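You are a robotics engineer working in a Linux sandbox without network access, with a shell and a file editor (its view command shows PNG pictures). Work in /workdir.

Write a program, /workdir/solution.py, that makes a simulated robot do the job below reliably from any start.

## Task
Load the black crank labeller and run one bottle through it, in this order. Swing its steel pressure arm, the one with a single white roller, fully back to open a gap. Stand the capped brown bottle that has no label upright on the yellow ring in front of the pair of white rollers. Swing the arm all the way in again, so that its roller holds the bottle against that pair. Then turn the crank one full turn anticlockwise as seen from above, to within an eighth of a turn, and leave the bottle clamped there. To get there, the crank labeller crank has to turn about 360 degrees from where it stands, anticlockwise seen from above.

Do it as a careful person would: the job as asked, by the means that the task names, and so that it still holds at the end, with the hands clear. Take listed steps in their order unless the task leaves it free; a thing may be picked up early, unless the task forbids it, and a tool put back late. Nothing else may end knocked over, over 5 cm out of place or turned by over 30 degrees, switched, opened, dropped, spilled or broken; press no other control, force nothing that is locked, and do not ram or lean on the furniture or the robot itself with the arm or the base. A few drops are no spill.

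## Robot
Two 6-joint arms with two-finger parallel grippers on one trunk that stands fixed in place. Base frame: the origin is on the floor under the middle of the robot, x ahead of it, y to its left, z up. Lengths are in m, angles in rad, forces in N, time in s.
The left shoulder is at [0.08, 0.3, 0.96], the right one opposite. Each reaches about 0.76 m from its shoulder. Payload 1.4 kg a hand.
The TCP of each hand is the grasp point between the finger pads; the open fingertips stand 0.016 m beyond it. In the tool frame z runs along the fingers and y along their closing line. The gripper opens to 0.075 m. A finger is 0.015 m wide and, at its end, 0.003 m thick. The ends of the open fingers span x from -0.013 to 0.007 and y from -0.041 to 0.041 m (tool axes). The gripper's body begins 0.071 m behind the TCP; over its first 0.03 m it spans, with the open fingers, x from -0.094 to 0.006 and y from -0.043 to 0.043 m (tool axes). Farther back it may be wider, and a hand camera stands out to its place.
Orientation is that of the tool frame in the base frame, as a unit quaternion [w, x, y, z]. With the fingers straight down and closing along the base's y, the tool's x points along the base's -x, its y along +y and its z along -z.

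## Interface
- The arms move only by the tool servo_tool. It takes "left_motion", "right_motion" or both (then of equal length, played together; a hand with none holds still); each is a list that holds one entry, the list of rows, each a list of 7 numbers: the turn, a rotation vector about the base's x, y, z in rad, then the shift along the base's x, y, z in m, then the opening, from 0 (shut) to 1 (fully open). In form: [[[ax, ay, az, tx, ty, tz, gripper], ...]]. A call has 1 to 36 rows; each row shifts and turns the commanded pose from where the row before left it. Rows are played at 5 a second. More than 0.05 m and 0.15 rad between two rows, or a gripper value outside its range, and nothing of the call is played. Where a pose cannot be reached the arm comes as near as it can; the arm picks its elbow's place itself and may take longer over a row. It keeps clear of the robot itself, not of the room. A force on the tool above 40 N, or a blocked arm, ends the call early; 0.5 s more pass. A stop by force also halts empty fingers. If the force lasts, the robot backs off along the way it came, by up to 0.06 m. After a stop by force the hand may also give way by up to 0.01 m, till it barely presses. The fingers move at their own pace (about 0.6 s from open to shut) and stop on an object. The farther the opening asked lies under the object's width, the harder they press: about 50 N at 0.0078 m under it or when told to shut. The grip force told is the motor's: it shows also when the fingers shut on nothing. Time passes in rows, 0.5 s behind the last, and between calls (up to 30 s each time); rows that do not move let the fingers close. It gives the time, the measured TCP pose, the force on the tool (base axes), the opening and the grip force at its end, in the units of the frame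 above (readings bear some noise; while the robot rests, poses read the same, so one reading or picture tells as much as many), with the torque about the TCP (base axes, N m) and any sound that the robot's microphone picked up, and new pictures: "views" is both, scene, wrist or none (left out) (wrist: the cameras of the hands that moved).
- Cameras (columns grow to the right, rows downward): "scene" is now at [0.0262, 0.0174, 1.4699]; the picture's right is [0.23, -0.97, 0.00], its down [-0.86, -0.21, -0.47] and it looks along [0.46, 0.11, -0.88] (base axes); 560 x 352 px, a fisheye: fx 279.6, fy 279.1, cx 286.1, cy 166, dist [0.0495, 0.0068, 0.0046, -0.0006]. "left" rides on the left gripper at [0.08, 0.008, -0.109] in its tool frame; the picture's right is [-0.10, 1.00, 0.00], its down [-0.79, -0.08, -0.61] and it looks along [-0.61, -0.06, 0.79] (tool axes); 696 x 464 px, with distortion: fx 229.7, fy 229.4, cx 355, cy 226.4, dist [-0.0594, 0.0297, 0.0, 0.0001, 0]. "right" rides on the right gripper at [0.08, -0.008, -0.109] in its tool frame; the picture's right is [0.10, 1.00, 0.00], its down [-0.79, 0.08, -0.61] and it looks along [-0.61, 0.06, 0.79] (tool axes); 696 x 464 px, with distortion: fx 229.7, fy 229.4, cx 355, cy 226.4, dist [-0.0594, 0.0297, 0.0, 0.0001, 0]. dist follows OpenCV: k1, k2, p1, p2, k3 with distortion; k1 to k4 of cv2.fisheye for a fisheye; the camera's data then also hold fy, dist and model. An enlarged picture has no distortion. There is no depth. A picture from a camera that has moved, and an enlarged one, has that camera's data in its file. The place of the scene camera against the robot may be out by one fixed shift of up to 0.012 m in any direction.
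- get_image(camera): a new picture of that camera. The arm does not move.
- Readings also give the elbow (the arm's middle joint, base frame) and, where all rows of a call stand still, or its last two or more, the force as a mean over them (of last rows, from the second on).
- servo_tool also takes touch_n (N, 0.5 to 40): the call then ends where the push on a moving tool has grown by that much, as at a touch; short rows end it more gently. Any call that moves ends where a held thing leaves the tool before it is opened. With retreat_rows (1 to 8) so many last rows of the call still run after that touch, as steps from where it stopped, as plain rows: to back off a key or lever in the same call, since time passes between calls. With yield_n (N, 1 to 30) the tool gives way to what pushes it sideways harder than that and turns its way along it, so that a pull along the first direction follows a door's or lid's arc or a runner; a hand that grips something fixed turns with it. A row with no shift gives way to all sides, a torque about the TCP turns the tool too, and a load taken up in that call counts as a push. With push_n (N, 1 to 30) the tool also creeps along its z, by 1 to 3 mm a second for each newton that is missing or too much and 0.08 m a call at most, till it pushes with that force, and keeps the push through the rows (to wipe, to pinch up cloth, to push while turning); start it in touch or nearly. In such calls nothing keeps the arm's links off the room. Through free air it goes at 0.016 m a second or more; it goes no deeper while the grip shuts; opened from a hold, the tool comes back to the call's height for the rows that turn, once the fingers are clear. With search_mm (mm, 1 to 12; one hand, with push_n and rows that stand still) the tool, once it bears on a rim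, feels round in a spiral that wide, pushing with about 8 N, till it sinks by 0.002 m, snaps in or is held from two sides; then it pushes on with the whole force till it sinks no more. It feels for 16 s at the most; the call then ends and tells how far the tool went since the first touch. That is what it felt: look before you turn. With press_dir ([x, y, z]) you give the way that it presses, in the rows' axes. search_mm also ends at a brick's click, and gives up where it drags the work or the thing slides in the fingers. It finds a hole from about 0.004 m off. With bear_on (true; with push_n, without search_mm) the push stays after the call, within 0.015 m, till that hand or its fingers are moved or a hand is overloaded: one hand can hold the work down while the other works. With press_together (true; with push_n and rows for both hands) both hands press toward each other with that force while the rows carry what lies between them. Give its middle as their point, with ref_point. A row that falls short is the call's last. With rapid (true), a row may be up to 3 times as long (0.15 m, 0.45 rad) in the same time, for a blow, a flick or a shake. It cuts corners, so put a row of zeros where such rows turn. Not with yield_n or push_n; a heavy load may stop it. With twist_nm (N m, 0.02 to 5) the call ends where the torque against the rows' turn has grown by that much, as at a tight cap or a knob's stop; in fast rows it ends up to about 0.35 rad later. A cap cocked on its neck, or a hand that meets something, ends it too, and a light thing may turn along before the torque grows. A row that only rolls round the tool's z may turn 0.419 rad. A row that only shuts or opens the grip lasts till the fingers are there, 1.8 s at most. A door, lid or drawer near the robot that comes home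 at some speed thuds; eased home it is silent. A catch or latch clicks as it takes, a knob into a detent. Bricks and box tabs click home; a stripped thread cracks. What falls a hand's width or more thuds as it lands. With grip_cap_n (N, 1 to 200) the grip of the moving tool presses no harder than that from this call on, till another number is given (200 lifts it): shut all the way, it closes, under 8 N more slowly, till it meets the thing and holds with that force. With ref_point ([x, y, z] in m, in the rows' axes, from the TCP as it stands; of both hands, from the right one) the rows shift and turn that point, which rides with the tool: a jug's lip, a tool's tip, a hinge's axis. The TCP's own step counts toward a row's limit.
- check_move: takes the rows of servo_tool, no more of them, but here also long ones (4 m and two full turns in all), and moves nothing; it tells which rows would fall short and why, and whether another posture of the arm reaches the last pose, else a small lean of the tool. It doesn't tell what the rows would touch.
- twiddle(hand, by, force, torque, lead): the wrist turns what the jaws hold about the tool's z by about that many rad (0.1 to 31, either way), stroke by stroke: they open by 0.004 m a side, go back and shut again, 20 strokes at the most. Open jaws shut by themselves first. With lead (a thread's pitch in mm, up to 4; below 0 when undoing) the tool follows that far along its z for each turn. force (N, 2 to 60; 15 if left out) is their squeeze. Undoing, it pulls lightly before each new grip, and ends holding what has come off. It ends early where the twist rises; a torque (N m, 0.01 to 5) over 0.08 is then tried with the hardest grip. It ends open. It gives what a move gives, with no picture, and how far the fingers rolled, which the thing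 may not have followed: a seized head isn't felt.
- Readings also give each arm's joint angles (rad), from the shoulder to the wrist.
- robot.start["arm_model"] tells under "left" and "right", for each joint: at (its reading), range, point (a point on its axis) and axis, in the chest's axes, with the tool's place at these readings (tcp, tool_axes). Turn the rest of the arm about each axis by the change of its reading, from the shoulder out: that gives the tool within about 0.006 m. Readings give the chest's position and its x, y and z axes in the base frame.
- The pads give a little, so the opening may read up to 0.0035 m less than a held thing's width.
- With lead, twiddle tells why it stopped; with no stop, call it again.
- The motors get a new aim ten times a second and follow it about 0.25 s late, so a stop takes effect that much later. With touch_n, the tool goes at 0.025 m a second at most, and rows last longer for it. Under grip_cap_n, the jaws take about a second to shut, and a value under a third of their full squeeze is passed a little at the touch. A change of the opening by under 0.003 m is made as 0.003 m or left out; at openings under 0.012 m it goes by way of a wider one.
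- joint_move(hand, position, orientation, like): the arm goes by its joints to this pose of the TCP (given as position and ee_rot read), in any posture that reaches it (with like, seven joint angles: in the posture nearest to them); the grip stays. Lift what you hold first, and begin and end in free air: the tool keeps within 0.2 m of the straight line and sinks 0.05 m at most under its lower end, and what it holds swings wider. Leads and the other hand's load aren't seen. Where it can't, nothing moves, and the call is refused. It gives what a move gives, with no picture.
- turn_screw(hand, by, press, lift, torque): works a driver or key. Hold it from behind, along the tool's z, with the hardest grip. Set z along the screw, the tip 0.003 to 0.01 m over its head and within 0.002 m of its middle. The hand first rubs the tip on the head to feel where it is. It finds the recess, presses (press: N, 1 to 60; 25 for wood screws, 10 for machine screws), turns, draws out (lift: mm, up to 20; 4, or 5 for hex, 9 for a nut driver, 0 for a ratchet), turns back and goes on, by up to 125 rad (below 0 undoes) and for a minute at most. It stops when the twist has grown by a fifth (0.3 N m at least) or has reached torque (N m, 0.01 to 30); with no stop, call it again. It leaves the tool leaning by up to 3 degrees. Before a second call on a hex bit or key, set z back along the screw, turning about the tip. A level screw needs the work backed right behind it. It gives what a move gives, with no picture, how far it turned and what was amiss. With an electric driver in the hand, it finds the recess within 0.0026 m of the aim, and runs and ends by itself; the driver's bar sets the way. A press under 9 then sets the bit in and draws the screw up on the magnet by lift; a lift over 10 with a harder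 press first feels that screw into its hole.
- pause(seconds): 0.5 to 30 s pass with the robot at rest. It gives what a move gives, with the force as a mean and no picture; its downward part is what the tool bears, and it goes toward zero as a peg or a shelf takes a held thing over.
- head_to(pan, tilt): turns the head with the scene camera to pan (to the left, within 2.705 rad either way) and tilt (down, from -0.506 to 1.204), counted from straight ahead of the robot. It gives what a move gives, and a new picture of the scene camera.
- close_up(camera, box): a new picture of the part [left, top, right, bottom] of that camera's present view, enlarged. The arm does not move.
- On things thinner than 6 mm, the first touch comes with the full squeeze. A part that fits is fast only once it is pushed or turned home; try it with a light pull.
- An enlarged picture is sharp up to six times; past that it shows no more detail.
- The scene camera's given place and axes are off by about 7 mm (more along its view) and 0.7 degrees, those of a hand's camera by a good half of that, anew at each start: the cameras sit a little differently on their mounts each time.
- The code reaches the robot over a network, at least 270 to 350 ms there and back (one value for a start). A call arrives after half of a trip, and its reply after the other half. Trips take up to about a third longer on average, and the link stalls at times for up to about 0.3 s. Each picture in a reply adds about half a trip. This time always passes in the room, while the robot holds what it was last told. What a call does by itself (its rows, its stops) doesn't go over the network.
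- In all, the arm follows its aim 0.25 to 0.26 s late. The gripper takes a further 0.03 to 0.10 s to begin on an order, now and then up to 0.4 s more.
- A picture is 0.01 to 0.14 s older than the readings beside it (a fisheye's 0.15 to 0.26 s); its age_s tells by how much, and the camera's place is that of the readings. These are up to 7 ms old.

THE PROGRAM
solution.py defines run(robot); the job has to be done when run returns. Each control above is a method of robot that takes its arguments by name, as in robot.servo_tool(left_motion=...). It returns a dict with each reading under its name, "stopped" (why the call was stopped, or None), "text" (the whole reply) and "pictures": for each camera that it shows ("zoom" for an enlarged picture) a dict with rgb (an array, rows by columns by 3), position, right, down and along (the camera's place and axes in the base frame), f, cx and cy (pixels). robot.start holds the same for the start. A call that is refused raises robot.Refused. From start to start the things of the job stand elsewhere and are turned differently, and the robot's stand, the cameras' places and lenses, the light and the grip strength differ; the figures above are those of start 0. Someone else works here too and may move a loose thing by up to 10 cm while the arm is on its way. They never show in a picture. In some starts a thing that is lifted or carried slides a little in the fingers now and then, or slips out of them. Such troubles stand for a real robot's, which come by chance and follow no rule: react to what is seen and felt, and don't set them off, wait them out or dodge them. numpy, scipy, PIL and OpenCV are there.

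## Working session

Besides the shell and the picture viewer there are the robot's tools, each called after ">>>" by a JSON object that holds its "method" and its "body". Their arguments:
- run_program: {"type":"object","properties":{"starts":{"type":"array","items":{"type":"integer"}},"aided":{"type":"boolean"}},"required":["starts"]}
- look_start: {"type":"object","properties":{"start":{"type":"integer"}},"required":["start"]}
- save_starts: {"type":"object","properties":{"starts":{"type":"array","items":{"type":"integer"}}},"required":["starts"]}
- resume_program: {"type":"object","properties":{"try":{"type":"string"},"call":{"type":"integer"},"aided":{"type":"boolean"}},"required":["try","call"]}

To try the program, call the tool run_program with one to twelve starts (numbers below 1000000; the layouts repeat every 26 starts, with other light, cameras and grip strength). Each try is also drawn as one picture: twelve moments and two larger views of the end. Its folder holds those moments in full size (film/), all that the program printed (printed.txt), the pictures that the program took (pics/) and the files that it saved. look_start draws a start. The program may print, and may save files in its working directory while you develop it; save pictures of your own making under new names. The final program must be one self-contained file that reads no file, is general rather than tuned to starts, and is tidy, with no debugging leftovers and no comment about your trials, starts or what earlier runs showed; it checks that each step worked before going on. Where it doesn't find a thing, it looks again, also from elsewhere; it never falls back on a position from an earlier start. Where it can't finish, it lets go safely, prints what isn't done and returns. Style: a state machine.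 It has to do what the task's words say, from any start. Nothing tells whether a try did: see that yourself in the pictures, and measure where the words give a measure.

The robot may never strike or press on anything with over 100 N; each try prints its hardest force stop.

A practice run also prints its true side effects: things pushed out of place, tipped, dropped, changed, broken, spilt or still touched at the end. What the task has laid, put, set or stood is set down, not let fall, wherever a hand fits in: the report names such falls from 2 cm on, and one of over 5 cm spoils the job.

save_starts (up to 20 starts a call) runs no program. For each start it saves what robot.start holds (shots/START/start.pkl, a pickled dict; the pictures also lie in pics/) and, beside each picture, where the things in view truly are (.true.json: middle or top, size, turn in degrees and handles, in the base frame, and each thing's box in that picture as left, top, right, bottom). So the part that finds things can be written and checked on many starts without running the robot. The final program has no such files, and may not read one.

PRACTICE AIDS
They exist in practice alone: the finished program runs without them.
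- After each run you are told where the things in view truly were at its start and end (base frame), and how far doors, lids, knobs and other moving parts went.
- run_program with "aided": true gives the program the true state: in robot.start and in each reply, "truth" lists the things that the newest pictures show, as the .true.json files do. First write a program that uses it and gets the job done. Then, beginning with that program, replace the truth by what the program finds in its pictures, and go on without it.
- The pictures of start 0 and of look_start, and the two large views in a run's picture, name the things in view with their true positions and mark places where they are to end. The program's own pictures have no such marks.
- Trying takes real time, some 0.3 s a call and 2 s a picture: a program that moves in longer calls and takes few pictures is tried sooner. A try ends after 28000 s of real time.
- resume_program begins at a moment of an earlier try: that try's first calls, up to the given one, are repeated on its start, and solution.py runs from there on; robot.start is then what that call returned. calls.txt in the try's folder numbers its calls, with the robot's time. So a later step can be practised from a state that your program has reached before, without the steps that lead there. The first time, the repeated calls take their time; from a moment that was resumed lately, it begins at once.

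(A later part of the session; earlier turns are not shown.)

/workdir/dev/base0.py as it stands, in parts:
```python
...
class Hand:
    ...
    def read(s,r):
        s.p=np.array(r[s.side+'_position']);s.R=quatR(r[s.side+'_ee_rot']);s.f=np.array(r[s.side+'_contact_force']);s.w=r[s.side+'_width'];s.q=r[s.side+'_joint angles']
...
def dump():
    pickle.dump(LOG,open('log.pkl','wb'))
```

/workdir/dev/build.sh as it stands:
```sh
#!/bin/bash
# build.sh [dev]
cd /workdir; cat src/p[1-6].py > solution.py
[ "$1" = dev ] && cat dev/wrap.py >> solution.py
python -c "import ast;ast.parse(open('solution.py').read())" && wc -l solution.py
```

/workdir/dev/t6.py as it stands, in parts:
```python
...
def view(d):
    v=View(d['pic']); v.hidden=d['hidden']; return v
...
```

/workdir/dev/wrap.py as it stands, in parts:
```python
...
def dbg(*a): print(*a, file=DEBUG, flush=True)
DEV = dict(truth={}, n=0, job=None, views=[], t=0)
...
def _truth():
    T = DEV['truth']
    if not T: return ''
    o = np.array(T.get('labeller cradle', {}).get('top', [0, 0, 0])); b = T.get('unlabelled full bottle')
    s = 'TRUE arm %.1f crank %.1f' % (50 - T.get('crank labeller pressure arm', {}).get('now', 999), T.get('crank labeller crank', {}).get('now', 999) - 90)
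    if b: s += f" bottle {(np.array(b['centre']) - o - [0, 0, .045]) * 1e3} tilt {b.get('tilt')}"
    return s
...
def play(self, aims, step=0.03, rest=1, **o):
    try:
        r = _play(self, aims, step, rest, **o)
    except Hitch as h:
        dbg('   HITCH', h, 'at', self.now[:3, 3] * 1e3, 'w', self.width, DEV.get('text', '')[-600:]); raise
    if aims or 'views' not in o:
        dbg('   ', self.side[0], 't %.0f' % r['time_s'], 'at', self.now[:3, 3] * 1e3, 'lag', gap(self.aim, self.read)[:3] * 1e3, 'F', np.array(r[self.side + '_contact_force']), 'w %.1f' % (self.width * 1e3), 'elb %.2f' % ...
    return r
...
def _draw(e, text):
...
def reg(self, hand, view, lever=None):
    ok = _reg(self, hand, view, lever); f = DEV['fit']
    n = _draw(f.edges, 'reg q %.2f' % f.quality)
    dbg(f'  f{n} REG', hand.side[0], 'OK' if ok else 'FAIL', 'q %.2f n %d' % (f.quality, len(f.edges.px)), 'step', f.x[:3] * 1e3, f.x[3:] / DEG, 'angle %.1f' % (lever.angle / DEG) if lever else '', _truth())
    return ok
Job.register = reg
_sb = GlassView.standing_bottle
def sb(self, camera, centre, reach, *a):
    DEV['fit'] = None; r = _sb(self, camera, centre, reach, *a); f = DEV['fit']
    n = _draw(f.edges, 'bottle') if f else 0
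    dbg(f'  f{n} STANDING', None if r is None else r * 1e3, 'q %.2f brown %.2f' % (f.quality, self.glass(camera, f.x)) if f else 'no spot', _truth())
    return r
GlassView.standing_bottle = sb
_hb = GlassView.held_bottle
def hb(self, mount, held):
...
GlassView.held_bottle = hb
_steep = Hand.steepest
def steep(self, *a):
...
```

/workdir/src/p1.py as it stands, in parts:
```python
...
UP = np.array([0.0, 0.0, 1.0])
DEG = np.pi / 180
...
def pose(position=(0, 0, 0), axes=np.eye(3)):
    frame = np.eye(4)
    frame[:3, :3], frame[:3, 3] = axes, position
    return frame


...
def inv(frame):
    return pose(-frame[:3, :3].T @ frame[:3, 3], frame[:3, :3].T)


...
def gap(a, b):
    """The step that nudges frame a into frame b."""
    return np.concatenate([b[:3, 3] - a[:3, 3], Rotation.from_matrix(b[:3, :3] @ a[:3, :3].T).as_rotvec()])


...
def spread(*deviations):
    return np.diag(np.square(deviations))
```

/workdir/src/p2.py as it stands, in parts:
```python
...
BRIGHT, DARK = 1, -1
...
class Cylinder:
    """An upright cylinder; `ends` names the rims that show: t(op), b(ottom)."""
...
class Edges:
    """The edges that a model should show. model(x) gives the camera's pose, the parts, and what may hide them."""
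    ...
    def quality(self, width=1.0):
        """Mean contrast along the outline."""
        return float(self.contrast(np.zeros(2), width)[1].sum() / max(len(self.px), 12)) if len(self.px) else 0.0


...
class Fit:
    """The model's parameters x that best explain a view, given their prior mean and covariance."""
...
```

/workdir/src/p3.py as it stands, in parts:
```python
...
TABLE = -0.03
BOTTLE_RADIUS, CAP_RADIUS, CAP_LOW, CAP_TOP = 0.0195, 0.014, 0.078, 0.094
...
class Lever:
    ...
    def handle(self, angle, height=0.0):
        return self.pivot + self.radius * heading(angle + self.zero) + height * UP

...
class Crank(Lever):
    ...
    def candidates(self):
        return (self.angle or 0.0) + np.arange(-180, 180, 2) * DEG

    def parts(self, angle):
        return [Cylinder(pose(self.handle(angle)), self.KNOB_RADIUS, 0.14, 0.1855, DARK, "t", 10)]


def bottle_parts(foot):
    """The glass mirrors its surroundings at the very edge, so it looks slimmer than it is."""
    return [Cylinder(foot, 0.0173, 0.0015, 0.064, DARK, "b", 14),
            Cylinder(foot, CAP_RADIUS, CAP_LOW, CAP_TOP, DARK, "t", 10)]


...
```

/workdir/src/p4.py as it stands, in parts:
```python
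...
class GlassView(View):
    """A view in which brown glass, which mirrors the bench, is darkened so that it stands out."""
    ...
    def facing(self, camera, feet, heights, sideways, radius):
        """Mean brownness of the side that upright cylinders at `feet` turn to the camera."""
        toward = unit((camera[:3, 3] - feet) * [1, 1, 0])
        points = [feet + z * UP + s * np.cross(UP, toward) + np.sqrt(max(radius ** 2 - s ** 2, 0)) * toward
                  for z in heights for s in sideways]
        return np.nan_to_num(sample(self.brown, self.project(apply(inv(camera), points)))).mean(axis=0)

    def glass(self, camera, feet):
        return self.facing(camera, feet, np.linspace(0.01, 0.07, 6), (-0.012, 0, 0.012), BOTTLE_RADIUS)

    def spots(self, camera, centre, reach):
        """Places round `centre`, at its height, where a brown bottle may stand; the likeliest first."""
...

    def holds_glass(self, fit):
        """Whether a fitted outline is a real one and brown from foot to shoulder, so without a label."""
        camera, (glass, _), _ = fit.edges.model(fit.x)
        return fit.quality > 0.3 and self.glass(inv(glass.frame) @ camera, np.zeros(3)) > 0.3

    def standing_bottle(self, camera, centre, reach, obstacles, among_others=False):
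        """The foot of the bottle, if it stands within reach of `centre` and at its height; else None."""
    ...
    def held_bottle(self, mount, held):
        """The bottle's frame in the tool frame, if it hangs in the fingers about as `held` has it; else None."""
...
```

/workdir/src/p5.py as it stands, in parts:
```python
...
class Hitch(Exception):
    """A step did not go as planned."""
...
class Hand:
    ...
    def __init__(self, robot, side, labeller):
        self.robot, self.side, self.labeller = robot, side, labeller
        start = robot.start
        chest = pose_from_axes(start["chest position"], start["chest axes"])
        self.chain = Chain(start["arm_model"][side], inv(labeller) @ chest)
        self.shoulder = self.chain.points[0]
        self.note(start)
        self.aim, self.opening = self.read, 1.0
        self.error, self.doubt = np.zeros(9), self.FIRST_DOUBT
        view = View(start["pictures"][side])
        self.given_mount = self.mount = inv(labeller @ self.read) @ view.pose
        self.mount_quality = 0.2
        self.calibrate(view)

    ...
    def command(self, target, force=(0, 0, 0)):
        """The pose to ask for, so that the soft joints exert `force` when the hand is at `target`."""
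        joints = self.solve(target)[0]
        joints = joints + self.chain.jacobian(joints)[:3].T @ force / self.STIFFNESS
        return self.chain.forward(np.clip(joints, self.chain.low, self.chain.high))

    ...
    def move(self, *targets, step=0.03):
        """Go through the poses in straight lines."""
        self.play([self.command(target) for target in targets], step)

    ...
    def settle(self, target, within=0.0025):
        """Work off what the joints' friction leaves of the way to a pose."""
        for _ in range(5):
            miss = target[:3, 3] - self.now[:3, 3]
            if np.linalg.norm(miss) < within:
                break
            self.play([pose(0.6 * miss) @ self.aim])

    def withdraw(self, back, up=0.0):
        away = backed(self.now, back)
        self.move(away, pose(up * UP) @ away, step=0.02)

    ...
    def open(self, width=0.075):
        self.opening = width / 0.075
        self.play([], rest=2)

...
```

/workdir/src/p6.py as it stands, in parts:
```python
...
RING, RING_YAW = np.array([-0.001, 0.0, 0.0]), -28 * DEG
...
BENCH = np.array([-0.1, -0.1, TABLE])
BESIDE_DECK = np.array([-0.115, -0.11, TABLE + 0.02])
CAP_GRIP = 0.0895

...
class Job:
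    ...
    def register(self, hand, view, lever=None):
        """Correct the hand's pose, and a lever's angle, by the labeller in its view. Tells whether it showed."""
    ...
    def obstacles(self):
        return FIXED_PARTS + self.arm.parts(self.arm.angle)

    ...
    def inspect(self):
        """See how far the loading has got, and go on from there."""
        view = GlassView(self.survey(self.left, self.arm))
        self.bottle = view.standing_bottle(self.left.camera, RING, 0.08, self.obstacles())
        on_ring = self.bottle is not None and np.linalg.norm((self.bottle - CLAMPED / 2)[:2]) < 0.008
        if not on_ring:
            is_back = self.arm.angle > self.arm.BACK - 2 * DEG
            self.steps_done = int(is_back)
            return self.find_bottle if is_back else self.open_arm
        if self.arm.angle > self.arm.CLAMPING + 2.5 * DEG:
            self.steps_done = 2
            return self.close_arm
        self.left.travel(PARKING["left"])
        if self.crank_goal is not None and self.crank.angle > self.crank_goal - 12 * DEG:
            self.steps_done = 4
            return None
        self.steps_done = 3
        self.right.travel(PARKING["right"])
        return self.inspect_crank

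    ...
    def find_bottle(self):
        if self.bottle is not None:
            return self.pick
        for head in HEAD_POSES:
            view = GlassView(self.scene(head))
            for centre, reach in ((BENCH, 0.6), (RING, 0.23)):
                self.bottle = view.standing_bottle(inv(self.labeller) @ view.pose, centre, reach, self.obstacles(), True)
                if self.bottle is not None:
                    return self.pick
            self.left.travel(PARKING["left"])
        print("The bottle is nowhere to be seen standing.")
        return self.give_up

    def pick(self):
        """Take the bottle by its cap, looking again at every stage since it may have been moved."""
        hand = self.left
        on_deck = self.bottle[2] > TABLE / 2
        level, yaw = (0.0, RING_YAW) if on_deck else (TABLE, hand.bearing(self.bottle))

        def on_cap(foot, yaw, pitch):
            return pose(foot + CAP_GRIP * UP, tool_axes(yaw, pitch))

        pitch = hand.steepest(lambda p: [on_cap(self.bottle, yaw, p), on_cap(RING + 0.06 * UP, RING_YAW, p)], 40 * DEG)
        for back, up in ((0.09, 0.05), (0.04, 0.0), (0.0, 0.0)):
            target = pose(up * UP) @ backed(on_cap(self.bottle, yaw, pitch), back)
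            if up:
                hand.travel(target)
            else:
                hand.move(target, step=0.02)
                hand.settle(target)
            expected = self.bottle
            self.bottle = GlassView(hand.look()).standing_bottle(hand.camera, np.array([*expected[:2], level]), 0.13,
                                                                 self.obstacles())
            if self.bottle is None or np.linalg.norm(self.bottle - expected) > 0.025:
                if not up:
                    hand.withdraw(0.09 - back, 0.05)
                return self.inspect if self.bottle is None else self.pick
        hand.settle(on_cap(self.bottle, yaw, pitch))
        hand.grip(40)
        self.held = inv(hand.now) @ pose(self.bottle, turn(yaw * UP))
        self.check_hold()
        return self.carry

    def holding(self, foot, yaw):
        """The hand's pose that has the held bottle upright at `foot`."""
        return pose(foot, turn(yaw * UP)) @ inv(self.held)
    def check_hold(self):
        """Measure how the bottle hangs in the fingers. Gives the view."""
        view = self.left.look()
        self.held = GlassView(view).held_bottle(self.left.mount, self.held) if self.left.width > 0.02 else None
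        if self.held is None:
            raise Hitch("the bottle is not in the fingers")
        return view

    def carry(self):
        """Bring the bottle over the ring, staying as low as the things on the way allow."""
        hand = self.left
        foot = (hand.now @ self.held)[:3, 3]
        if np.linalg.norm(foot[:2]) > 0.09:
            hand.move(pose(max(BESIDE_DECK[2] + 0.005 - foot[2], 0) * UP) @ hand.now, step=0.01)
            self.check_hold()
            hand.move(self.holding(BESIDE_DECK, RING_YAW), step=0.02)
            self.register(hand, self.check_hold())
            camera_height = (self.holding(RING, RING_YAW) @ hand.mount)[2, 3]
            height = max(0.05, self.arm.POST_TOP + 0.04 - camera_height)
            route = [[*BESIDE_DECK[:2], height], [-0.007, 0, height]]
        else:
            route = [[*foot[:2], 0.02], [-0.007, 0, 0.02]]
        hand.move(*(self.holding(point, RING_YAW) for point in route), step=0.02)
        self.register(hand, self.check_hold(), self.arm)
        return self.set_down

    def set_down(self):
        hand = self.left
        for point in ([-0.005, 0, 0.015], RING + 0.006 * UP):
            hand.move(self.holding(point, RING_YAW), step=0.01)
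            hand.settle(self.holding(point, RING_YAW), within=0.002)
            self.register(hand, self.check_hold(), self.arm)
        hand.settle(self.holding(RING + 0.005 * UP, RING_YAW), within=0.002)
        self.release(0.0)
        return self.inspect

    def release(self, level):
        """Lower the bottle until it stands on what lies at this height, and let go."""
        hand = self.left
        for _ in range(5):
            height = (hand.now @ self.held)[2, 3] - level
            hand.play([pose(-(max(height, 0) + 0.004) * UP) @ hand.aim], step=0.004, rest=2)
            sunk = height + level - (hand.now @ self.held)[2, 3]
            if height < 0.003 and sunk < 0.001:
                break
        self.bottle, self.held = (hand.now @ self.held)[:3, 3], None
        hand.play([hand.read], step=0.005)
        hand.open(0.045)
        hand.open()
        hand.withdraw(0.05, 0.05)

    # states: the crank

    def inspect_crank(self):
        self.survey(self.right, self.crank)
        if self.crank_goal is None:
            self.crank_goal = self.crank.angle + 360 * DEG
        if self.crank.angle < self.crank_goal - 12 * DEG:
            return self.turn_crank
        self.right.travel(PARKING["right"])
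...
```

View /workdir/pics/z.png

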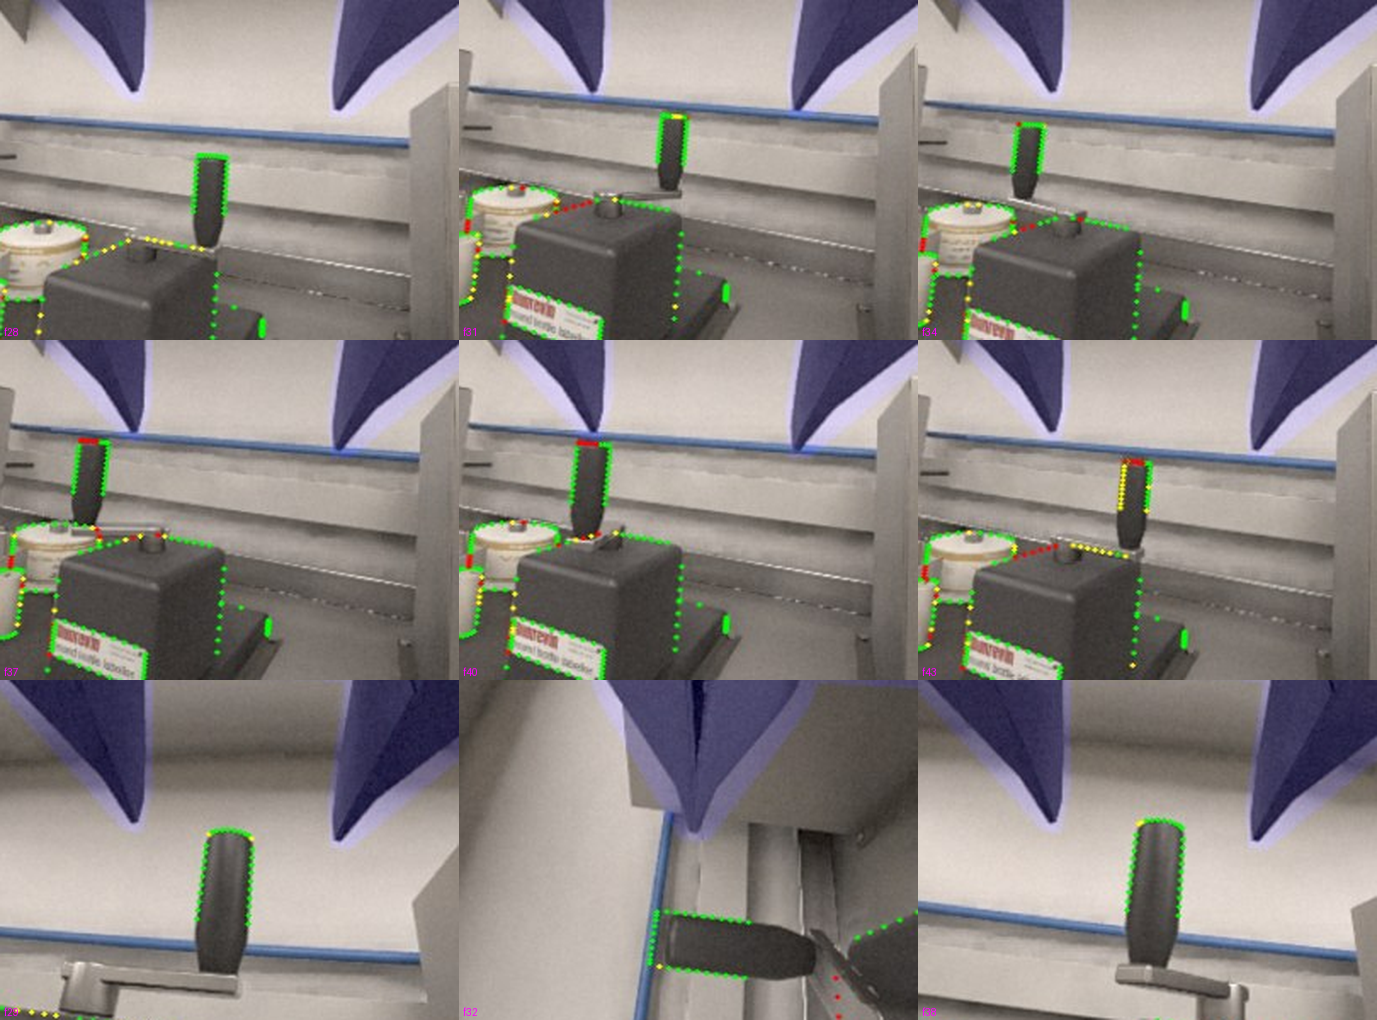

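```bash
cd /workdir && python - <<'EOF'
def sub(f,*pairs):
    s=open(f).read()
    for a,b in pairs:
        assert s.count(a)==1,(f,a,s.count(a))
        s=s.replace(a,b)
    open(f,'w').write(s)
open('dev/ed.py','w').write('''def sub(f,*pairs):
    f='/workdir/'+f; s=open(f).read()
    for a,b in pairs:
        assert s.count(a)==1,(f,a,s.count(a))
        s=s.replace(a,b)
    open(f,'w').write(s)
def between(f,a,b,new):
    f='/workdir/'+f; s=open(f).read(); i=s.index(a); j=s.index(b,i) if b else len(s)
    open(f,'w').write(s[:i]+new+s[j:])
''')
EOF
cd dev && python - <<'EOF'
from ed import *
sub('src/p3.py',('''def bottle_parts(foot):
    """The glass mirrors its surroundings at the very edge, so it looks slimmer than it is."""
    return [Cylinder(foot, 0.0173,''','''def bottle_parts(foot, slimming=0.0):
    """The glass mirrors its surroundings at the very edge, so it looks more or less slimmer than it is."""
    return [Cylinder(foot, 0.0175 - slimming,'''),
('''        return [Cylinder(pose(self.handle(angle)), self.KNOB_RADIUS, 0.14, 0.1855, DARK, "t", 10)]''',
'''        knob = pose(self.handle(angle))
        return [Cylinder(knob, self.KNOB_RADIUS, 0.14, 0.1855, DARK, "t", 10),
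                Cylinder(knob, 0.008, 0.124, 0.127, DARK, "b", 5)]'''),
('''        return (self.angle or 0.0) + np.arange(-180, 180, 2) * DEG''','''        return np.arange(-180, 180, 2) * DEG if self.angle is None else self.angle + np.arange(-30, 25) * DEG'''))
between('src/p4.py','    def holds_glass',None,'''    def standing_bottle(self, camera, centre, reach, obstacles, level_doubt=0.004, among_others=False):
        """The foot of the bottle, if it stands within reach of `centre` and at its height; else None.

        It has to be brown from foot to shoulder, so without a label; among others, its cap has to show clearly.
        """
        def model(x):
            return camera, bottle_parts(pose(x[:3]), x[3]), obstacles

        for foot in self.spots(camera, centre, reach)[:4]:
            for doubt in (0.015, 0.006):
                fit = Fit(self, model, [*foot[:2], centre[2], 0], spread(doubt, doubt, level_doubt, 0.0007), 1000)
                foot = fit.x[:3]
            cap = Edges(self, lambda x: (camera, bottle_parts(pose(x))[1:], obstacles), foot)
            clear = min(fit.quality, cap.quality()) > 0.42 if among_others else fit.quality > 0.3
            if clear and self.glass(camera, foot) > 0.3:
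                return foot
        return None

    def cap_rim(self, camera):
        """How high the cap's lower rim is in the frame of a bottle close before the camera; None if it is gone."""
        rims = np.outer(np.arange(0.06, 0.088, 0.0005), UP)
        below, above = (self.facing(camera, rims, side * np.arange(0.0005, 0.006, 0.001), (-0.006, 0, 0.006), CAP_RADIUS)
                        for side in (-1, 1))
        self.last = (below - above).max()
        return rims[np.argmax(below - above), 2] if self.glass(camera, np.zeros(3)) > 0.3 else None
''')
sub('src/p5.py',('''        self.aim, self.opening = self.read, 1.0
''','''        self.aim, self.opening, self.load = self.read, 1.0, 0.0
'''),('[:3].T @ force / self.STIFFNESS','[:3].T @ (force + self.load * UP) / self.STIFFNESS'),
('''        self.opening = width / 0.075
''','''        self.opening, self.load = width / 0.075, 0.0
'''))
sub('src/p6.py',('RING, 0.08, self.obstacles())','RING, 0.08, self.obstacles(), 0.001)'),
('centre, reach, self.obstacles(), True)','centre, reach, self.obstacles(),\n                                                   among_others=True)'),
('TABLE + 0.02])','TABLE + 0.022])'),('CAP_GRIP = 0.0895','CAP_GRIP, BOTTLE_WEIGHT = 0.0885, 1.5'),
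('''        self.check_hold()
        return self.carry

    def holding''','''        self.check_hold()
        hand.load = BOTTLE_WEIGHT
        return self.carry

    def holding'''),
('''        self.held = GlassView(view).held_bottle(self.left.mount, self.held) if self.left.width > 0.02 else None
        if self.held is None:
            raise Hitch("the bottle is not in the fingers")
''','''        rim = GlassView(view).cap_rim(inv(self.held) @ self.left.mount) if self.left.width > 0.02 else None
        if rim is None:
            self.held = None
            raise Hitch("the bottle is not in the fingers")
        self.held = self.held @ pose((rim - CAP_LOW) * UP)
'''))
between('src/p6.py','    def set_down','    # states: the crank','''    def set_down(self):
        over = self.holding([-0.005, 0, 0.022], RING_YAW)
        self.left.move(over, step=0.01)
        self.left.settle(over, within=0.004)
        self.register(self.left, self.check_hold(), self.arm)
        self.release(RING)
        return self.inspect

    def release(self, foot):
        """Lower the bottle at this place until it bears the hand, and let go."""
        hand = self.left
        target = wanted = self.holding(foot, RING_YAW)
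        for push in (0.5, 1.5, 2.5, 3.5, 4.5, 6, 8):
            hand.play([hand.command(target, -push * UP)], step=0.004)
            if gap(hand.aim, hand.read)[2] > 0.011:
                break
            target = pose(0.4 * gap(hand.now, wanted)[:3] * [1, 1, 0]) @ target
        self.bottle, self.held = (hand.now @ self.held)[:3, 3], None
        hand.play([hand.read], step=0.005)
        hand.open(0.045)
        hand.open()
        hand.withdraw(0.05, 0.05)

''')
sub('src/p6.py',('''                               self.holding(BESIDE_DECK, RING_YAW), step=0.02)
                self.release(TABLE)''','''                               self.holding(BESIDE_DECK, RING_YAW), step=0.02)
                self.release([*BESIDE_DECK[:2], TABLE])'''))
between('dev/wrap.py','_hb = GlassView','_steep =','''_hb = GlassView.cap_rim
def hb(self, camera):
    r = _hb(self, camera); j = DEV['job']; P = j.held @ pose(((r or CAP_LOW) - CAP_LOW) * UP); W = j.left.now @ P
    n = _draw(Edges(self, lambda x: (j.left.mount, bottle_parts(P), []), 0), 'held')
    dbg(f'  f{n} HELD', r and 'slid %.1f' % ((CAP_LOW - r) * 1e3), 'step %.2f brown %.2f' % (self.last, self.glass(camera, np.zeros(3))), 'tcp', inv(P)[:3, 3] * 1e3, 'foot', W[:3, 3] * 1e3, 'tilt', W[:2, 2] / DEG, _truth())
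    return r
GlassView.cap_rim = hb
''')
sub('dev/wrap.py',('def sb(self, camera, centre, reach, *a):','def sb(self, camera, centre, reach, *a, **k):'),('reach, *a); f','reach, *a, **k); f'),
("'q %.2f brown %.2f' % (f.quality, self.glass(camera, f.x))","'q %.2f brown %.2f slim %.1f' % (f.quality, self.glass(camera, f.x[:3]), f.x[3] * 1e3)"),
("    return ok\nJob.register","    if hand.side == 'right': pickle.dump(dict(view=dict(vars(view), rgb=view.rgb.astype(np.uint8), blurred={}), camera=hand.camera, lever=bool(lever), truth=DEV['truth'].get('crank labeller crank', {}).get('now')), open('v%03d.pkl' % n, 'wb'))\n    return ok\nJob.register"))
EOF
./build.sh dev
```

```text
1114 solution.py
```

>>> {"method": "run_program", "body": {"starts": [2,3,4,5,7,20], "aided": true}}

```text
start 2: the program ran to its end; ended at 335 s after 167 calls; force stops 0; side effects: none; picture: runs/015_start2/film.png
truly, at the start (base frame, m): crank labeller pressure arm middle [0.571, 0.183, 0.965], turned to 50.0 degrees (shut 0.0, open 50.0); unlabelled full bottle middle [0.4, -0.124, 0.945], turned -114.0 degrees; labeller cradle top [0.62, 0.16, 0.93], turned -90.0 degrees; crank labeller crank middle [0.66, -0.043, 1.067], turned to 0.0 degrees (shut 0.0, open 360.0); open amber bottle middle [0.384, 0.43, 0.945], turned 0.0 degrees; bottle cap middle [0.4, -0.7, 0.986], turned 0.0 degrees; ginger syrup bottle middle [0.4, -0.7, 0.945], turned 0.0 degrees; crank labeller pressure roller middle [0.598, 0.16, 0.97], turned to -0.0 degrees (shut 0.0, open 360.0); unshrunk neck band middle [0.49, -0.64, 0.912], turned 0.0 degrees; bottle cap middle [0.4, -0.78, 0.986], turned 0.0 degrees; crank labeller left drive roller middle [0.648, 0.18, 0.958], turned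 to 0.0 degrees (shut 0.0, open 360.0); bottle cap middle [0.4, -0.124, 0.986], turned -114.0 degrees; mint syrup bottle middle [0.4, -0.78, 0.945], turned 0.0 degrees; unshrunk neck band middle [0.539, -0.647, 0.912], turned 0.0 degrees; unshrunk neck band middle [0.498, -0.704, 0.912], turned 0.0 degrees; crank labeller right drive roller middle [0.648, 0.14, 0.958], turned to 0.0 degrees (shut 0.0, open 360.0)
truly, at the end (base frame, m): crank labeller pressure arm middle [0.566, 0.183, 0.965], turned to 47.5 degrees (shut 0.0, open 50.0); unlabelled full bottle middle [0.624, 0.16, 0.976], turned -33.0 degrees; labeller cradle top [0.62, 0.16, 0.93], turned -90.0 degrees; crank labeller crank middle [0.658, -0.043, 1.067], turned to 357.6 degrees (shut 0.0, open 360.0); open amber bottle middle [0.384, 0.43, 0.945], turned 0.0 degrees; shrink oven door middle [0.658, -0.355, 1.039], turned to 0.0 degrees (shut 0.0, open 120.0); crank labeller pressure roller middle [0.594, 0.161, 0.97], turned to 549.4 degrees (shut 0.0, open 360.0); bottle cap middle [0.624, 0.16, 1.016], turned -33.0 degrees; crank labeller left drive roller middle [0.648, 0.18, 0.958], turned to 488.2 degrees (shut 0.0, open 360.0); shrink oven heat dial middle [0.658, -0.525, 1.078], turned to -0.0 degrees (shut 0.0, open 120.0); open amber bottle middle [0.384, 0.7, 0.945], turned 0.0 degrees; crank labeller right drive roller middle [0.648, 0.14, 0.958], turned to 485.5 degrees (shut 0.0, open 360.0); shrink oven run button middle [0.667, -0.505, 1.0], slid to -0.0 (shut 0.0, open 0.004); air rinser power switch middle [0.717, 0.515, 1.03], turned to 0.0 degrees (shut 0.0, open 90.0); bottle cap middle [0.4, -0.7, 0.986], turned 0.0 degrees; unshrunk neck band middle [0.49, -0.64, 0.912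], turned 0.0 degrees
truly, parts that move: crank labeller pressure arm turns from 0 (shut) to 50 (open) degrees: 50 at the start, -0 to 50 on the way, 47.5 at the end; crank labeller crank turns from 0 (shut) to 360 (open) degrees: 0 at the start, -0.1 to 357.7 on the way, 357.6 at the end; crank labeller pressure roller turns from 0 (shut) to 360 (open) degrees: -0 at the start, -0 to 549.8 on the way, 549.4 at the end; crank labeller left drive roller turns from 0 (shut) to 360 (open) degrees: 0 at the start, 0 to 488.2 on the way, 488.2 at the end; crank labeller right drive roller turns from 0 (shut) to 360 (open) degrees: 0 at the start, -6.1 to 487.3 on the way, 485.5 at the end; crank labeller label reel turns from 0 (shut) to 360 (open) degrees: 0 at the start, 0 to 105.4 on the way, 105.4 at the end; air rinser power switch turns from 0 (shut) to 90 (open) degrees: 0 at the start, 0 to 0 on the way, 0 at the end; air rinser rinse button slides from 0 (shut) to 4 (open) mm: -0 at the start, -0 to -0 on the way, -0 at the end
Done: the bottle is clamped and the crank turned.

start 3: the program ran to its end; ended at 338 s after 166 calls; force stops 0; side effects: none; picture: runs/015_start3/film.png
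truly, at the start (base frame, m): crank labeller pressure arm middle [0.571, 0.183, 0.965], turned to 50.0 degrees (shut 0.0, open 50.0); unlabelled full bottle middle [0.381, -0.12, 0.945], turned 0.0 degrees; labeller cradle top [0.62, 0.16, 0.93], turned -90.0 degrees; crank labeller crank middle [0.66, -0.043, 1.067], turned to 0.0 degrees (shut 0.0, open 360.0); open amber bottle middle [0.381, 0.43, 0.945], turned 0.0 degrees; bottle cap middle [0.4, -0.7, 0.986], turned 0.0 degrees; ginger syrup bottle middle [0.4, -0.7, 0.945], turned 0.0 degrees; unshrunk neck band middle [0.49, -0.64, 0.912], turned 0.0 degrees; crank labeller pressure roller middle [0.598, 0.16, 0.97], turned to -0.0 degrees (shut 0.0, open 360.0); bottle cap middle [0.381, -0.12, 0.986], turned 0.0 degrees; bottle cap middle [0.4, -0.78, 0.986], turned 0.0 degrees; unshrunk neck band middle [0.539, -0.647, 0.912], turned 0.0 degrees; crank labeller left drive roller middle [0.648, 0.18, 0.958], turned to 0.0 degrees (shut 0.0, open 360.0); mint syrup bottle middle [0.4, -0.78, 0.945], turned 0.0 degrees; unshrunk neck band middle [0.498, -0.704, 0.912], turned 0.0 degrees; crank labeller right drive roller middle [0.648, 0.14, 0.958], turned to 0.0 degrees (shut 0.0, open 360.0)
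truly, at the end (base frame, m): crank labeller pressure arm middle [0.566, 0.183, 0.965], turned to 47.6 degrees (shut 0.0, open 50.0); unlabelled full bottle middle [0.624, 0.16, 0.976], turned 102.0 degrees; labeller cradle top [0.62, 0.16, 0.93], turned -90.0 degrees; crank labeller crank middle [0.655, -0.042, 1.067], turned to 351.7 degrees (shut 0.0, open 360.0); open amber bottle middle [0.381, 0.43, 0.945], turned 0.0 degrees; shrink oven door middle [0.658, -0.355, 1.039], turned to 0.0 degrees (shut 0.0, open 120.0); crank labeller pressure roller middle [0.594, 0.161, 0.97], turned to 514.9 degrees (shut 0.0, open 360.0); bottle cap middle [0.624, 0.16, 1.016], turned 102.0 degrees; crank labeller left drive roller middle [0.648, 0.18, 0.958], turned to 479.6 degrees (shut 0.0, open 360.0); shrink oven heat dial middle [0.658, -0.525, 1.078], turned to -0.0 degrees (shut 0.0, open 120.0); open amber bottle middle [0.381, 0.7, 0.945], turned 0.0 degrees; crank labeller right drive roller middle [0.648, 0.14, 0.958], turned to 479.2 degrees (shut 0.0, open 360.0); shrink oven run button middle [0.667, -0.505, 1.0], slid to -0.0 (shut 0.0, open 0.004); air rinser power switch middle [0.717, 0.515, 1.03], turned to 0.0 degrees (shut 0.0, open 90.0); bottle cap middle [0.4, -0.7, 0.986], turned 0.0 degrees; air rinser rinse button middle [0.727, 0.515, 0.96], slid to -0.0 (shut 0.0, open 0.004)
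truly, parts that move: crank labeller pressure arm turns from 0 (shut) to 50 (open) degrees: 50 at the start, -0 to 50 on the way, 47.6 at the end; crank labeller crank turns from 0 (shut) to 360 (open) degrees: 0 at the start, 0 to 351.8 on the way, 351.7 at the end; crank labeller pressure roller turns from 0 (shut) to 360 (open) degrees: -0 at the start, -3 to 514.9 on the way, 514.9 at the end; crank labeller left drive roller turns from 0 (shut) to 360 (open) degrees: 0 at the start, 0 to 480.5 on the way, 479.6 at the end; crank labeller right drive roller turns from 0 (shut) to 360 (open) degrees: 0 at the start, 0 to 479.8 on the way, 479.2 at the end; crank labeller label reel turns from 0 (shut) to 360 (open) degrees: 0 at the start, 0 to 102.9 on the way, 102.9 at the end; air rinser power switch turns from 0 (shut) to 90 (open) degrees: 0 at the start, 0 to 0 on the way, 0 at the end; air rinser rinse button slides from 0 (shut) to 4 (open) mm: -0 at the start, -0 to -0 on the way, -0 at the end
Done: the bottle is clamped and the crank turned.

start 4: the program ran to its end; ended at 443 s after 220 calls; force stops 0; side effects: bottle l2 tipped; bottle l2 was pushed out of place; picture: runs/015_start4/film.png
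truly, at the start (base frame, m): crank labeller pressure arm middle [0.571, 0.133, 0.965], turned to 50.0 degrees (shut 0.0, open 50.0); unlabelled full bottle middle [0.385, -0.187, 0.945], turned -99.0 degrees; labeller cradle top [0.62, 0.11, 0.93], turned -90.0 degrees; crank labeller crank middle [0.66, -0.093, 1.067], turned to 0.0 degrees (shut 0.0, open 360.0); open amber bottle middle [0.388, 0.38, 0.945], turned 0.0 degrees; bottle cap middle [0.385, -0.187, 0.986], turned -99.0 degrees; bottle cap middle [0.4, -0.75, 0.986], turned 0.0 degrees; ginger syrup bottle middle [0.4, -0.75, 0.945], turned 0.0 degrees; crank labeller pressure roller middle [0.598, 0.11, 0.97], turned to -0.0 degrees (shut 0.0, open 360.0); unshrunk neck band middle [0.49, -0.69, 0.912], turned 0.0 degrees; open amber bottle middle [0.388, 0.65, 0.945], turned 0.0 degrees; crank labeller left drive roller middle [0.648, 0.13, 0.958], turned to 0.0 degrees (shut 0.0, open 360.0); unshrunk neck band middle [0.539, -0.697, 0.912], turned 0.0 degrees; bottle cap middle [0.4, -0.83, 0.986], turned 0.0 degrees; unshrunk neck band middle [0.498, -0.754, 0.912], turned 0.0 degrees; crank labeller right drive roller middle [0.648, 0.09, 0.958], turned to 0.0 degrees (shut 0.0, open 360.0)
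truly, at the end (base frame, m): crank labeller pressure arm middle [0.566, 0.133, 0.965], turned to 47.6 degrees (shut 0.0, open 50.0); unlabelled full bottle middle [0.624, 0.11, 0.976], turned -11.0 degrees; labeller cradle top [0.62, 0.11, 0.93], turned -90.0 degrees; crank labeller crank middle [0.658, -0.093, 1.067], turned to 357.5 degrees (shut 0.0, open 360.0); open amber bottle middle [0.457, 0.095, 0.918], turned -131.0 degrees; shrink oven door middle [0.658, -0.405, 1.039], turned to 0.0 degrees (shut 0.0, open 120.0); crank labeller pressure roller middle [0.594, 0.111, 0.97], turned to 728.2 degrees (shut 0.0, open 360.0); bottle cap middle [0.624, 0.11, 1.016], turned -11.0 degrees; shrink oven heat dial middle [0.658, -0.575, 1.078], turned to 0.0 degrees (shut 0.0, open 120.0); crank labeller left drive roller middle [0.648, 0.13, 0.958], turned to 480.5 degrees (shut 0.0, open 360.0); open amber bottle middle [0.388, 0.65, 0.945], turned 0.0 degrees; shrink oven run button middle [0.667, -0.555, 1.0], slid to -0.0 (shut 0.0, open 0.004); crank labeller right drive roller middle [0.648, 0.09, 0.958], turned to 480.4 degrees (shut 0.0, open 360.0); air rinser power switch middle [0.717, 0.465, 1.03], turned to 0.0 degrees (shut 0.0, open 90.0); bottle cap middle [0.4, -0.75, 0.986], turned 0.0 degrees; unshrunk neck band middle [0.49, -0.69, 0.912], turned 0.0 degrees
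truly, parts that move: crank labeller pressure arm turns from 0 (shut) to 50 (open) degrees: 50 at the start, -0 to 50 on the way, 47.6 at the end; crank labeller crank turns from 0 (shut) to 360 (open) degrees: 0 at the start, 0 to 357.5 on the way, 357.5 at the end; crank labeller pressure roller turns from 0 (shut) to 360 (open) degrees: -0 at the start, -0 to 728.2 on the way, 728.2 at the end; crank labeller left drive roller turns from 0 (shut) to 360 (open) degrees: 0 at the start, 0 to 480.5 on the way, 480.5 at the end; crank labeller right drive roller turns from 0 (shut) to 360 (open) degrees: 0 at the start, -1.7 to 480.4 on the way, 480.4 at the end; crank labeller label reel turns from 0 (shut) to 360 (open) degrees: 0 at the start, 0 to 105.9 on the way, 105.9 at the end; air rinser power switch turns from 0 (shut) to 90 (open) degrees: 0 at the start, 0 to 0 on the way, 0 at the end; air rinser rinse button slides from 0 (shut) to 4 (open) mm: -0 at the start, -0 to -0 on the way, -0 at the end
Done: the bottle is clamped and the crank turned.

start 5: the program ran to its end; ended at 325 s after 158 calls; force stops 0; side effects: none; picture: runs/015_start5/film.png
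truly, at the start (base frame, m): crank labeller pressure arm middle [0.571, 0.183, 0.965], turned to 50.0 degrees (shut 0.0, open 50.0); unlabelled full bottle middle [0.4, -0.118, 0.945], turned -75.0 degrees; labeller cradle top [0.62, 0.16, 0.93], turned -90.0 degrees; crank labeller crank middle [0.66, -0.043, 1.067], turned to 0.0 degrees (shut 0.0, open 360.0); open amber bottle middle [0.418, 0.43, 0.945], turned 0.0 degrees; bottle cap middle [0.4, -0.7, 0.986], turned 0.0 degrees; ginger syrup bottle middle [0.4, -0.7, 0.945], turned 0.0 degrees; crank labeller pressure roller middle [0.598, 0.16, 0.97], turned to -0.0 degrees (shut 0.0, open 360.0); unshrunk neck band middle [0.49, -0.64, 0.912], turned 0.0 degrees; bottle cap middle [0.4, -0.78, 0.986], turned 0.0 degrees; crank labeller left drive roller middle [0.648, 0.18, 0.958], turned to 0.0 degrees (shut 0.0, open 360.0); mint syrup bottle middle [0.4, -0.78, 0.945], turned 0.0 degrees; unshrunk neck band middle [0.539, -0.647, 0.912], turned 0.0 degrees; unshrunk neck band middle [0.498, -0.704, 0.912], turned 0.0 degrees; bottle cap middle [0.4, -0.118, 0.986], turned -75.0 degrees; crank labeller right drive roller middle [0.648, 0.14, 0.958], turned to 0.0 degrees (shut 0.0, open 360.0)
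truly, at the end (base frame, m): crank labeller pressure arm middle [0.566, 0.183, 0.965], turned to 47.5 degrees (shut 0.0, open 50.0); unlabelled full bottle middle [0.624, 0.16, 0.976], turned 12.0 degrees; labeller cradle top [0.62, 0.16, 0.93], turned -90.0 degrees; crank labeller crank middle [0.659, -0.043, 1.067], turned to 357.7 degrees (shut 0.0, open 360.0); open amber bottle middle [0.418, 0.43, 0.945], turned 0.0 degrees; shrink oven door middle [0.658, -0.355, 1.039], turned to 0.0 degrees (shut 0.0, open 120.0); crank labeller pressure roller middle [0.594, 0.161, 0.97], turned to 526.1 degrees (shut 0.0, open 360.0); bottle cap middle [0.624, 0.16, 1.016], turned 12.0 degrees; crank labeller left drive roller middle [0.648, 0.18, 0.958], turned to 482.2 degrees (shut 0.0, open 360.0); shrink oven heat dial middle [0.658, -0.525, 1.078], turned to -0.0 degrees (shut 0.0, open 120.0); open amber bottle middle [0.418, 0.7, 0.945], turned 0.0 degrees; crank labeller right drive roller middle [0.648, 0.14, 0.958], turned to 481.4 degrees (shut 0.0, open 360.0); shrink oven run button middle [0.667, -0.505, 1.0], slid to -0.0 (shut 0.0, open 0.004); air rinser power switch middle [0.717, 0.515, 1.03], turned to 0.0 degrees (shut 0.0, open 90.0); bottle cap middle [0.4, -0.7, 0.986], turned 0.0 degrees; unshrunk neck band middle [0.49, -0.64, 0.912], turned 0.0 degrees
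truly, parts that move: crank labeller pressure arm turns from 0 (shut) to 50 (open) degrees: 50 at the start, -0 to 50 on the way, 47.5 at the end; crank labeller crank turns from 0 (shut) to 360 (open) degrees: 0 at the start, 0 to 357.7 on the way, 357.7 at the end; crank labeller pressure roller turns from 0 (shut) to 360 (open) degrees: -0 at the start, -0 to 526.1 on the way, 526.1 at the end; crank labeller left drive roller turns from 0 (shut) to 360 (open) degrees: 0 at the start, 0 to 482.2 on the way, 482.2 at the end; crank labeller right drive roller turns from 0 (shut) to 360 (open) degrees: 0 at the start, -0.7 to 481.4 on the way, 481.4 at the end; crank labeller label reel turns from 0 (shut) to 360 (open) degrees: 0 at the start, 0 to 105.8 on the way, 105.8 at the end; air rinser power switch turns from 0 (shut) to 90 (open) degrees: 0 at the start, 0 to 0 on the way, 0 at the end; air rinser rinse button slides from 0 (shut) to 4 (open) mm: -0 at the start, -0 to -0 on the way, -0 at the end
Done: the bottle is clamped and the crank turned.

start 7: the program ran to its end; ended at 326 s after 156 calls; force stops 0; side effects: none; picture: runs/015_start7/film.png
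truly, at the start (base frame, m): crank labeller pressure arm middle [0.571, 0.183, 0.965], turned to 50.0 degrees (shut 0.0, open 50.0); unlabelled full bottle middle [0.414, -0.133, 0.945], turned 5.0 degrees; labeller cradle top [0.62, 0.16, 0.93], turned -90.0 degrees; crank labeller crank middle [0.66, -0.043, 1.067], turned to 0.0 degrees (shut 0.0, open 360.0); open amber bottle middle [0.413, 0.43, 0.945], turned 0.0 degrees; bottle cap middle [0.4, -0.7, 0.986], turned 0.0 degrees; ginger syrup bottle middle [0.4, -0.7, 0.945], turned 0.0 degrees; crank labeller pressure roller middle [0.598, 0.16, 0.97], turned to -0.0 degrees (shut 0.0, open 360.0); unshrunk neck band middle [0.49, -0.64, 0.912], turned 0.0 degrees; bottle cap middle [0.4, -0.78, 0.986], turned 0.0 degrees; mint syrup bottle middle [0.4, -0.78, 0.945], turned 0.0 degrees; crank labeller left drive roller middle [0.648, 0.18, 0.958], turned to 0.0 degrees (shut 0.0, open 360.0); unshrunk neck band middle [0.539, -0.647, 0.912], turned 0.0 degrees; unshrunk neck band middle [0.498, -0.704, 0.912], turned 0.0 degrees; bottle cap middle [0.414, -0.133, 0.986], turned 5.0 degrees; crank labeller right drive roller middle [0.648, 0.14, 0.958], turned to 0.0 degrees (shut 0.0, open 360.0)
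truly, at the end (base frame, m): crank labeller pressure arm middle [0.566, 0.183, 0.965], turned to 47.5 degrees (shut 0.0, open 50.0); unlabelled full bottle middle [0.624, 0.16, 0.976], turned 81.0 degrees; labeller cradle top [0.62, 0.16, 0.93], turned -90.0 degrees; crank labeller crank middle [0.656, -0.042, 1.067], turned to 353.9 degrees (shut 0.0, open 360.0); open amber bottle middle [0.413, 0.43, 0.945], turned 0.0 degrees; shrink oven door middle [0.658, -0.355, 1.039], turned to 0.0 degrees (shut 0.0, open 120.0); crank labeller pressure roller middle [0.594, 0.161, 0.97], turned to 551.9 degrees (shut 0.0, open 360.0); bottle cap middle [0.624, 0.16, 1.016], turned 81.0 degrees; crank labeller left drive roller middle [0.648, 0.18, 0.958], turned to 480.4 degrees (shut 0.0, open 360.0); shrink oven heat dial middle [0.658, -0.525, 1.078], turned to -0.0 degrees (shut 0.0, open 120.0); open amber bottle middle [0.413, 0.7, 0.945], turned 0.0 degrees; crank labeller right drive roller middle [0.648, 0.14, 0.958], turned to 480.4 degrees (shut 0.0, open 360.0); shrink oven run button middle [0.667, -0.505, 1.0], slid to -0.0 (shut 0.0, open 0.004); air rinser power switch middle [0.717, 0.515, 1.03], turned to 0.0 degrees (shut 0.0, open 90.0); bottle cap middle [0.4, -0.7, 0.986], turned 0.0 degrees; air rinser rinse button middle [0.727, 0.515, 0.96], slid to -0.0 (shut 0.0, open 0.004)
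truly, parts that move: crank labeller pressure arm turns from 0 (shut) to 50 (open) degrees: 50 at the start, -0 to 50 on the way, 47.5 at the end; crank labeller crank turns from 0 (shut) to 360 (open) degrees: 0 at the start, 0 to 353.9 on the way, 353.9 at the end; crank labeller pressure roller turns from 0 (shut) to 360 (open) degrees: -0 at the start, -0 to 551.9 on the way, 551.9 at the end; crank labeller left drive roller turns from 0 (shut) to 360 (open) degrees: 0 at the start, 0 to 482.2 on the way, 480.4 at the end; crank labeller right drive roller turns from 0 (shut) to 360 (open) degrees: 0 at the start, -1.5 to 481.8 on the way, 480.4 at the end; crank labeller label reel turns from 0 (shut) to 360 (open) degrees: 0 at the start, 0 to 105.1 on the way, 105.1 at the end; air rinser power switch turns from 0 (shut) to 90 (open) degrees: 0 at the start, 0 to 0 on the way, 0 at the end; air rinser rinse button slides from 0 (shut) to 4 (open) mm: -0 at the start, -0 to -0 on the way, -0 at the end
Done: the bottle is clamped and the crank turned.

start 20: the program ran to its end; ended at 338 s after 163 calls; force stops 0; side effects: none; picture: runs/015_start20/film.png
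truly, at the start (base frame, m): crank labeller pressure arm middle [0.571, 0.133, 0.965], turned to 50.0 degrees (shut 0.0, open 50.0); unlabelled full bottle middle [0.391, -0.157, 0.945], turned 118.0 degrees; labeller cradle top [0.62, 0.11, 0.93], turned -90.0 degrees; crank labeller crank middle [0.66, -0.093, 1.067], turned to 0.0 degrees (shut 0.0, open 360.0); open amber bottle middle [0.387, 0.38, 0.945], turned 0.0 degrees; bottle cap middle [0.391, -0.157, 0.986], turned 118.0 degrees; bottle cap middle [0.4, -0.75, 0.986], turned 0.0 degrees; ginger syrup bottle middle [0.4, -0.75, 0.945], turned 0.0 degrees; crank labeller pressure roller middle [0.598, 0.11, 0.97], turned to -0.0 degrees (shut 0.0, open 360.0); unshrunk neck band middle [0.49, -0.69, 0.912], turned 0.0 degrees; open amber bottle middle [0.387, 0.65, 0.945], turned 0.0 degrees; crank labeller left drive roller middle [0.648, 0.13, 0.958], turned to 0.0 degrees (shut 0.0, open 360.0); unshrunk neck band middle [0.539, -0.697, 0.912], turned 0.0 degrees; bottle cap middle [0.4, -0.83, 0.986], turned 0.0 degrees; unshrunk neck band middle [0.498, -0.754, 0.912], turned 0.0 degrees; crank labeller right drive roller middle [0.648, 0.09, 0.958], turned to 0.0 degrees (shut 0.0, open 360.0)
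truly, at the end (base frame, m): crank labeller pressure arm middle [0.566, 0.133, 0.965], turned to 47.6 degrees (shut 0.0, open 50.0); unlabelled full bottle middle [0.624, 0.11, 0.976], turned -148.0 degrees; labeller cradle top [0.62, 0.11, 0.93], turned -90.0 degrees; crank labeller crank middle [0.657, -0.092, 1.067], turned to 355.2 degrees (shut 0.0, open 360.0); open amber bottle middle [0.387, 0.38, 0.945], turned 0.0 degrees; shrink oven door middle [0.658, -0.405, 1.039], turned to 0.0 degrees (shut 0.0, open 120.0); crank labeller pressure roller middle [0.594, 0.111, 0.97], turned to 522.7 degrees (shut 0.0, open 360.0); bottle cap middle [0.624, 0.11, 1.016], turned -148.0 degrees; crank labeller left drive roller middle [0.648, 0.13, 0.958], turned to 478.1 degrees (shut 0.0, open 360.0); shrink oven heat dial middle [0.658, -0.575, 1.078], turned to 0.0 degrees (shut 0.0, open 120.0); open amber bottle middle [0.387, 0.65, 0.945], turned 0.0 degrees; shrink oven run button middle [0.667, -0.555, 1.0], slid to -0.0 (shut 0.0, open 0.004); crank labeller right drive roller middle [0.648, 0.09, 0.958], turned to 477.7 degrees (shut 0.0, open 360.0); air rinser power switch middle [0.717, 0.465, 1.03], turned to 0.0 degrees (shut 0.0, open 90.0); bottle cap middle [0.4, -0.75, 0.986], turned 0.0 degrees; unshrunk neck band middle [0.49, -0.69, 0.912], turned 0.0 degrees
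truly, parts that move: crank labeller pressure arm turns from 0 (shut) to 50 (open) degrees: 50 at the start, -0 to 50 on the way, 47.6 at the end; crank labeller crank turns from 0 (shut) to 360 (open) degrees: 0 at the start, 0 to 355.2 on the way, 355.2 at the end; crank labeller pressure roller turns from 0 (shut) to 360 (open) degrees: -0 at the start, -0 to 522.7 on the way, 522.7 at the end; crank labeller left drive roller turns from 0 (shut) to 360 (open) degrees: 0 at the start, -1.7 to 478.4 on the way, 478.1 at the end; crank labeller right drive roller turns from 0 (shut) to 360 (open) degrees: 0 at the start, -3.1 to 477.7 on the way, 477.7 at the end; crank labeller label reel turns from 0 (shut) to 360 (open) degrees: 0 at the start, 0 to 105.6 on the way, 105.6 at the end; air rinser power switch turns from 0 (shut) to 90 (open) degrees: 0 at the start, 0 to 0 on the way, 0 at the end; air rinser rinse button slides from 0 (shut) to 4 (open) mm: -0 at the start, -0 to -0 on the way, -0 at the end
Hitch: the left hand stopped: out of reach
Done: the bottle is clamped and the crank turned.
```

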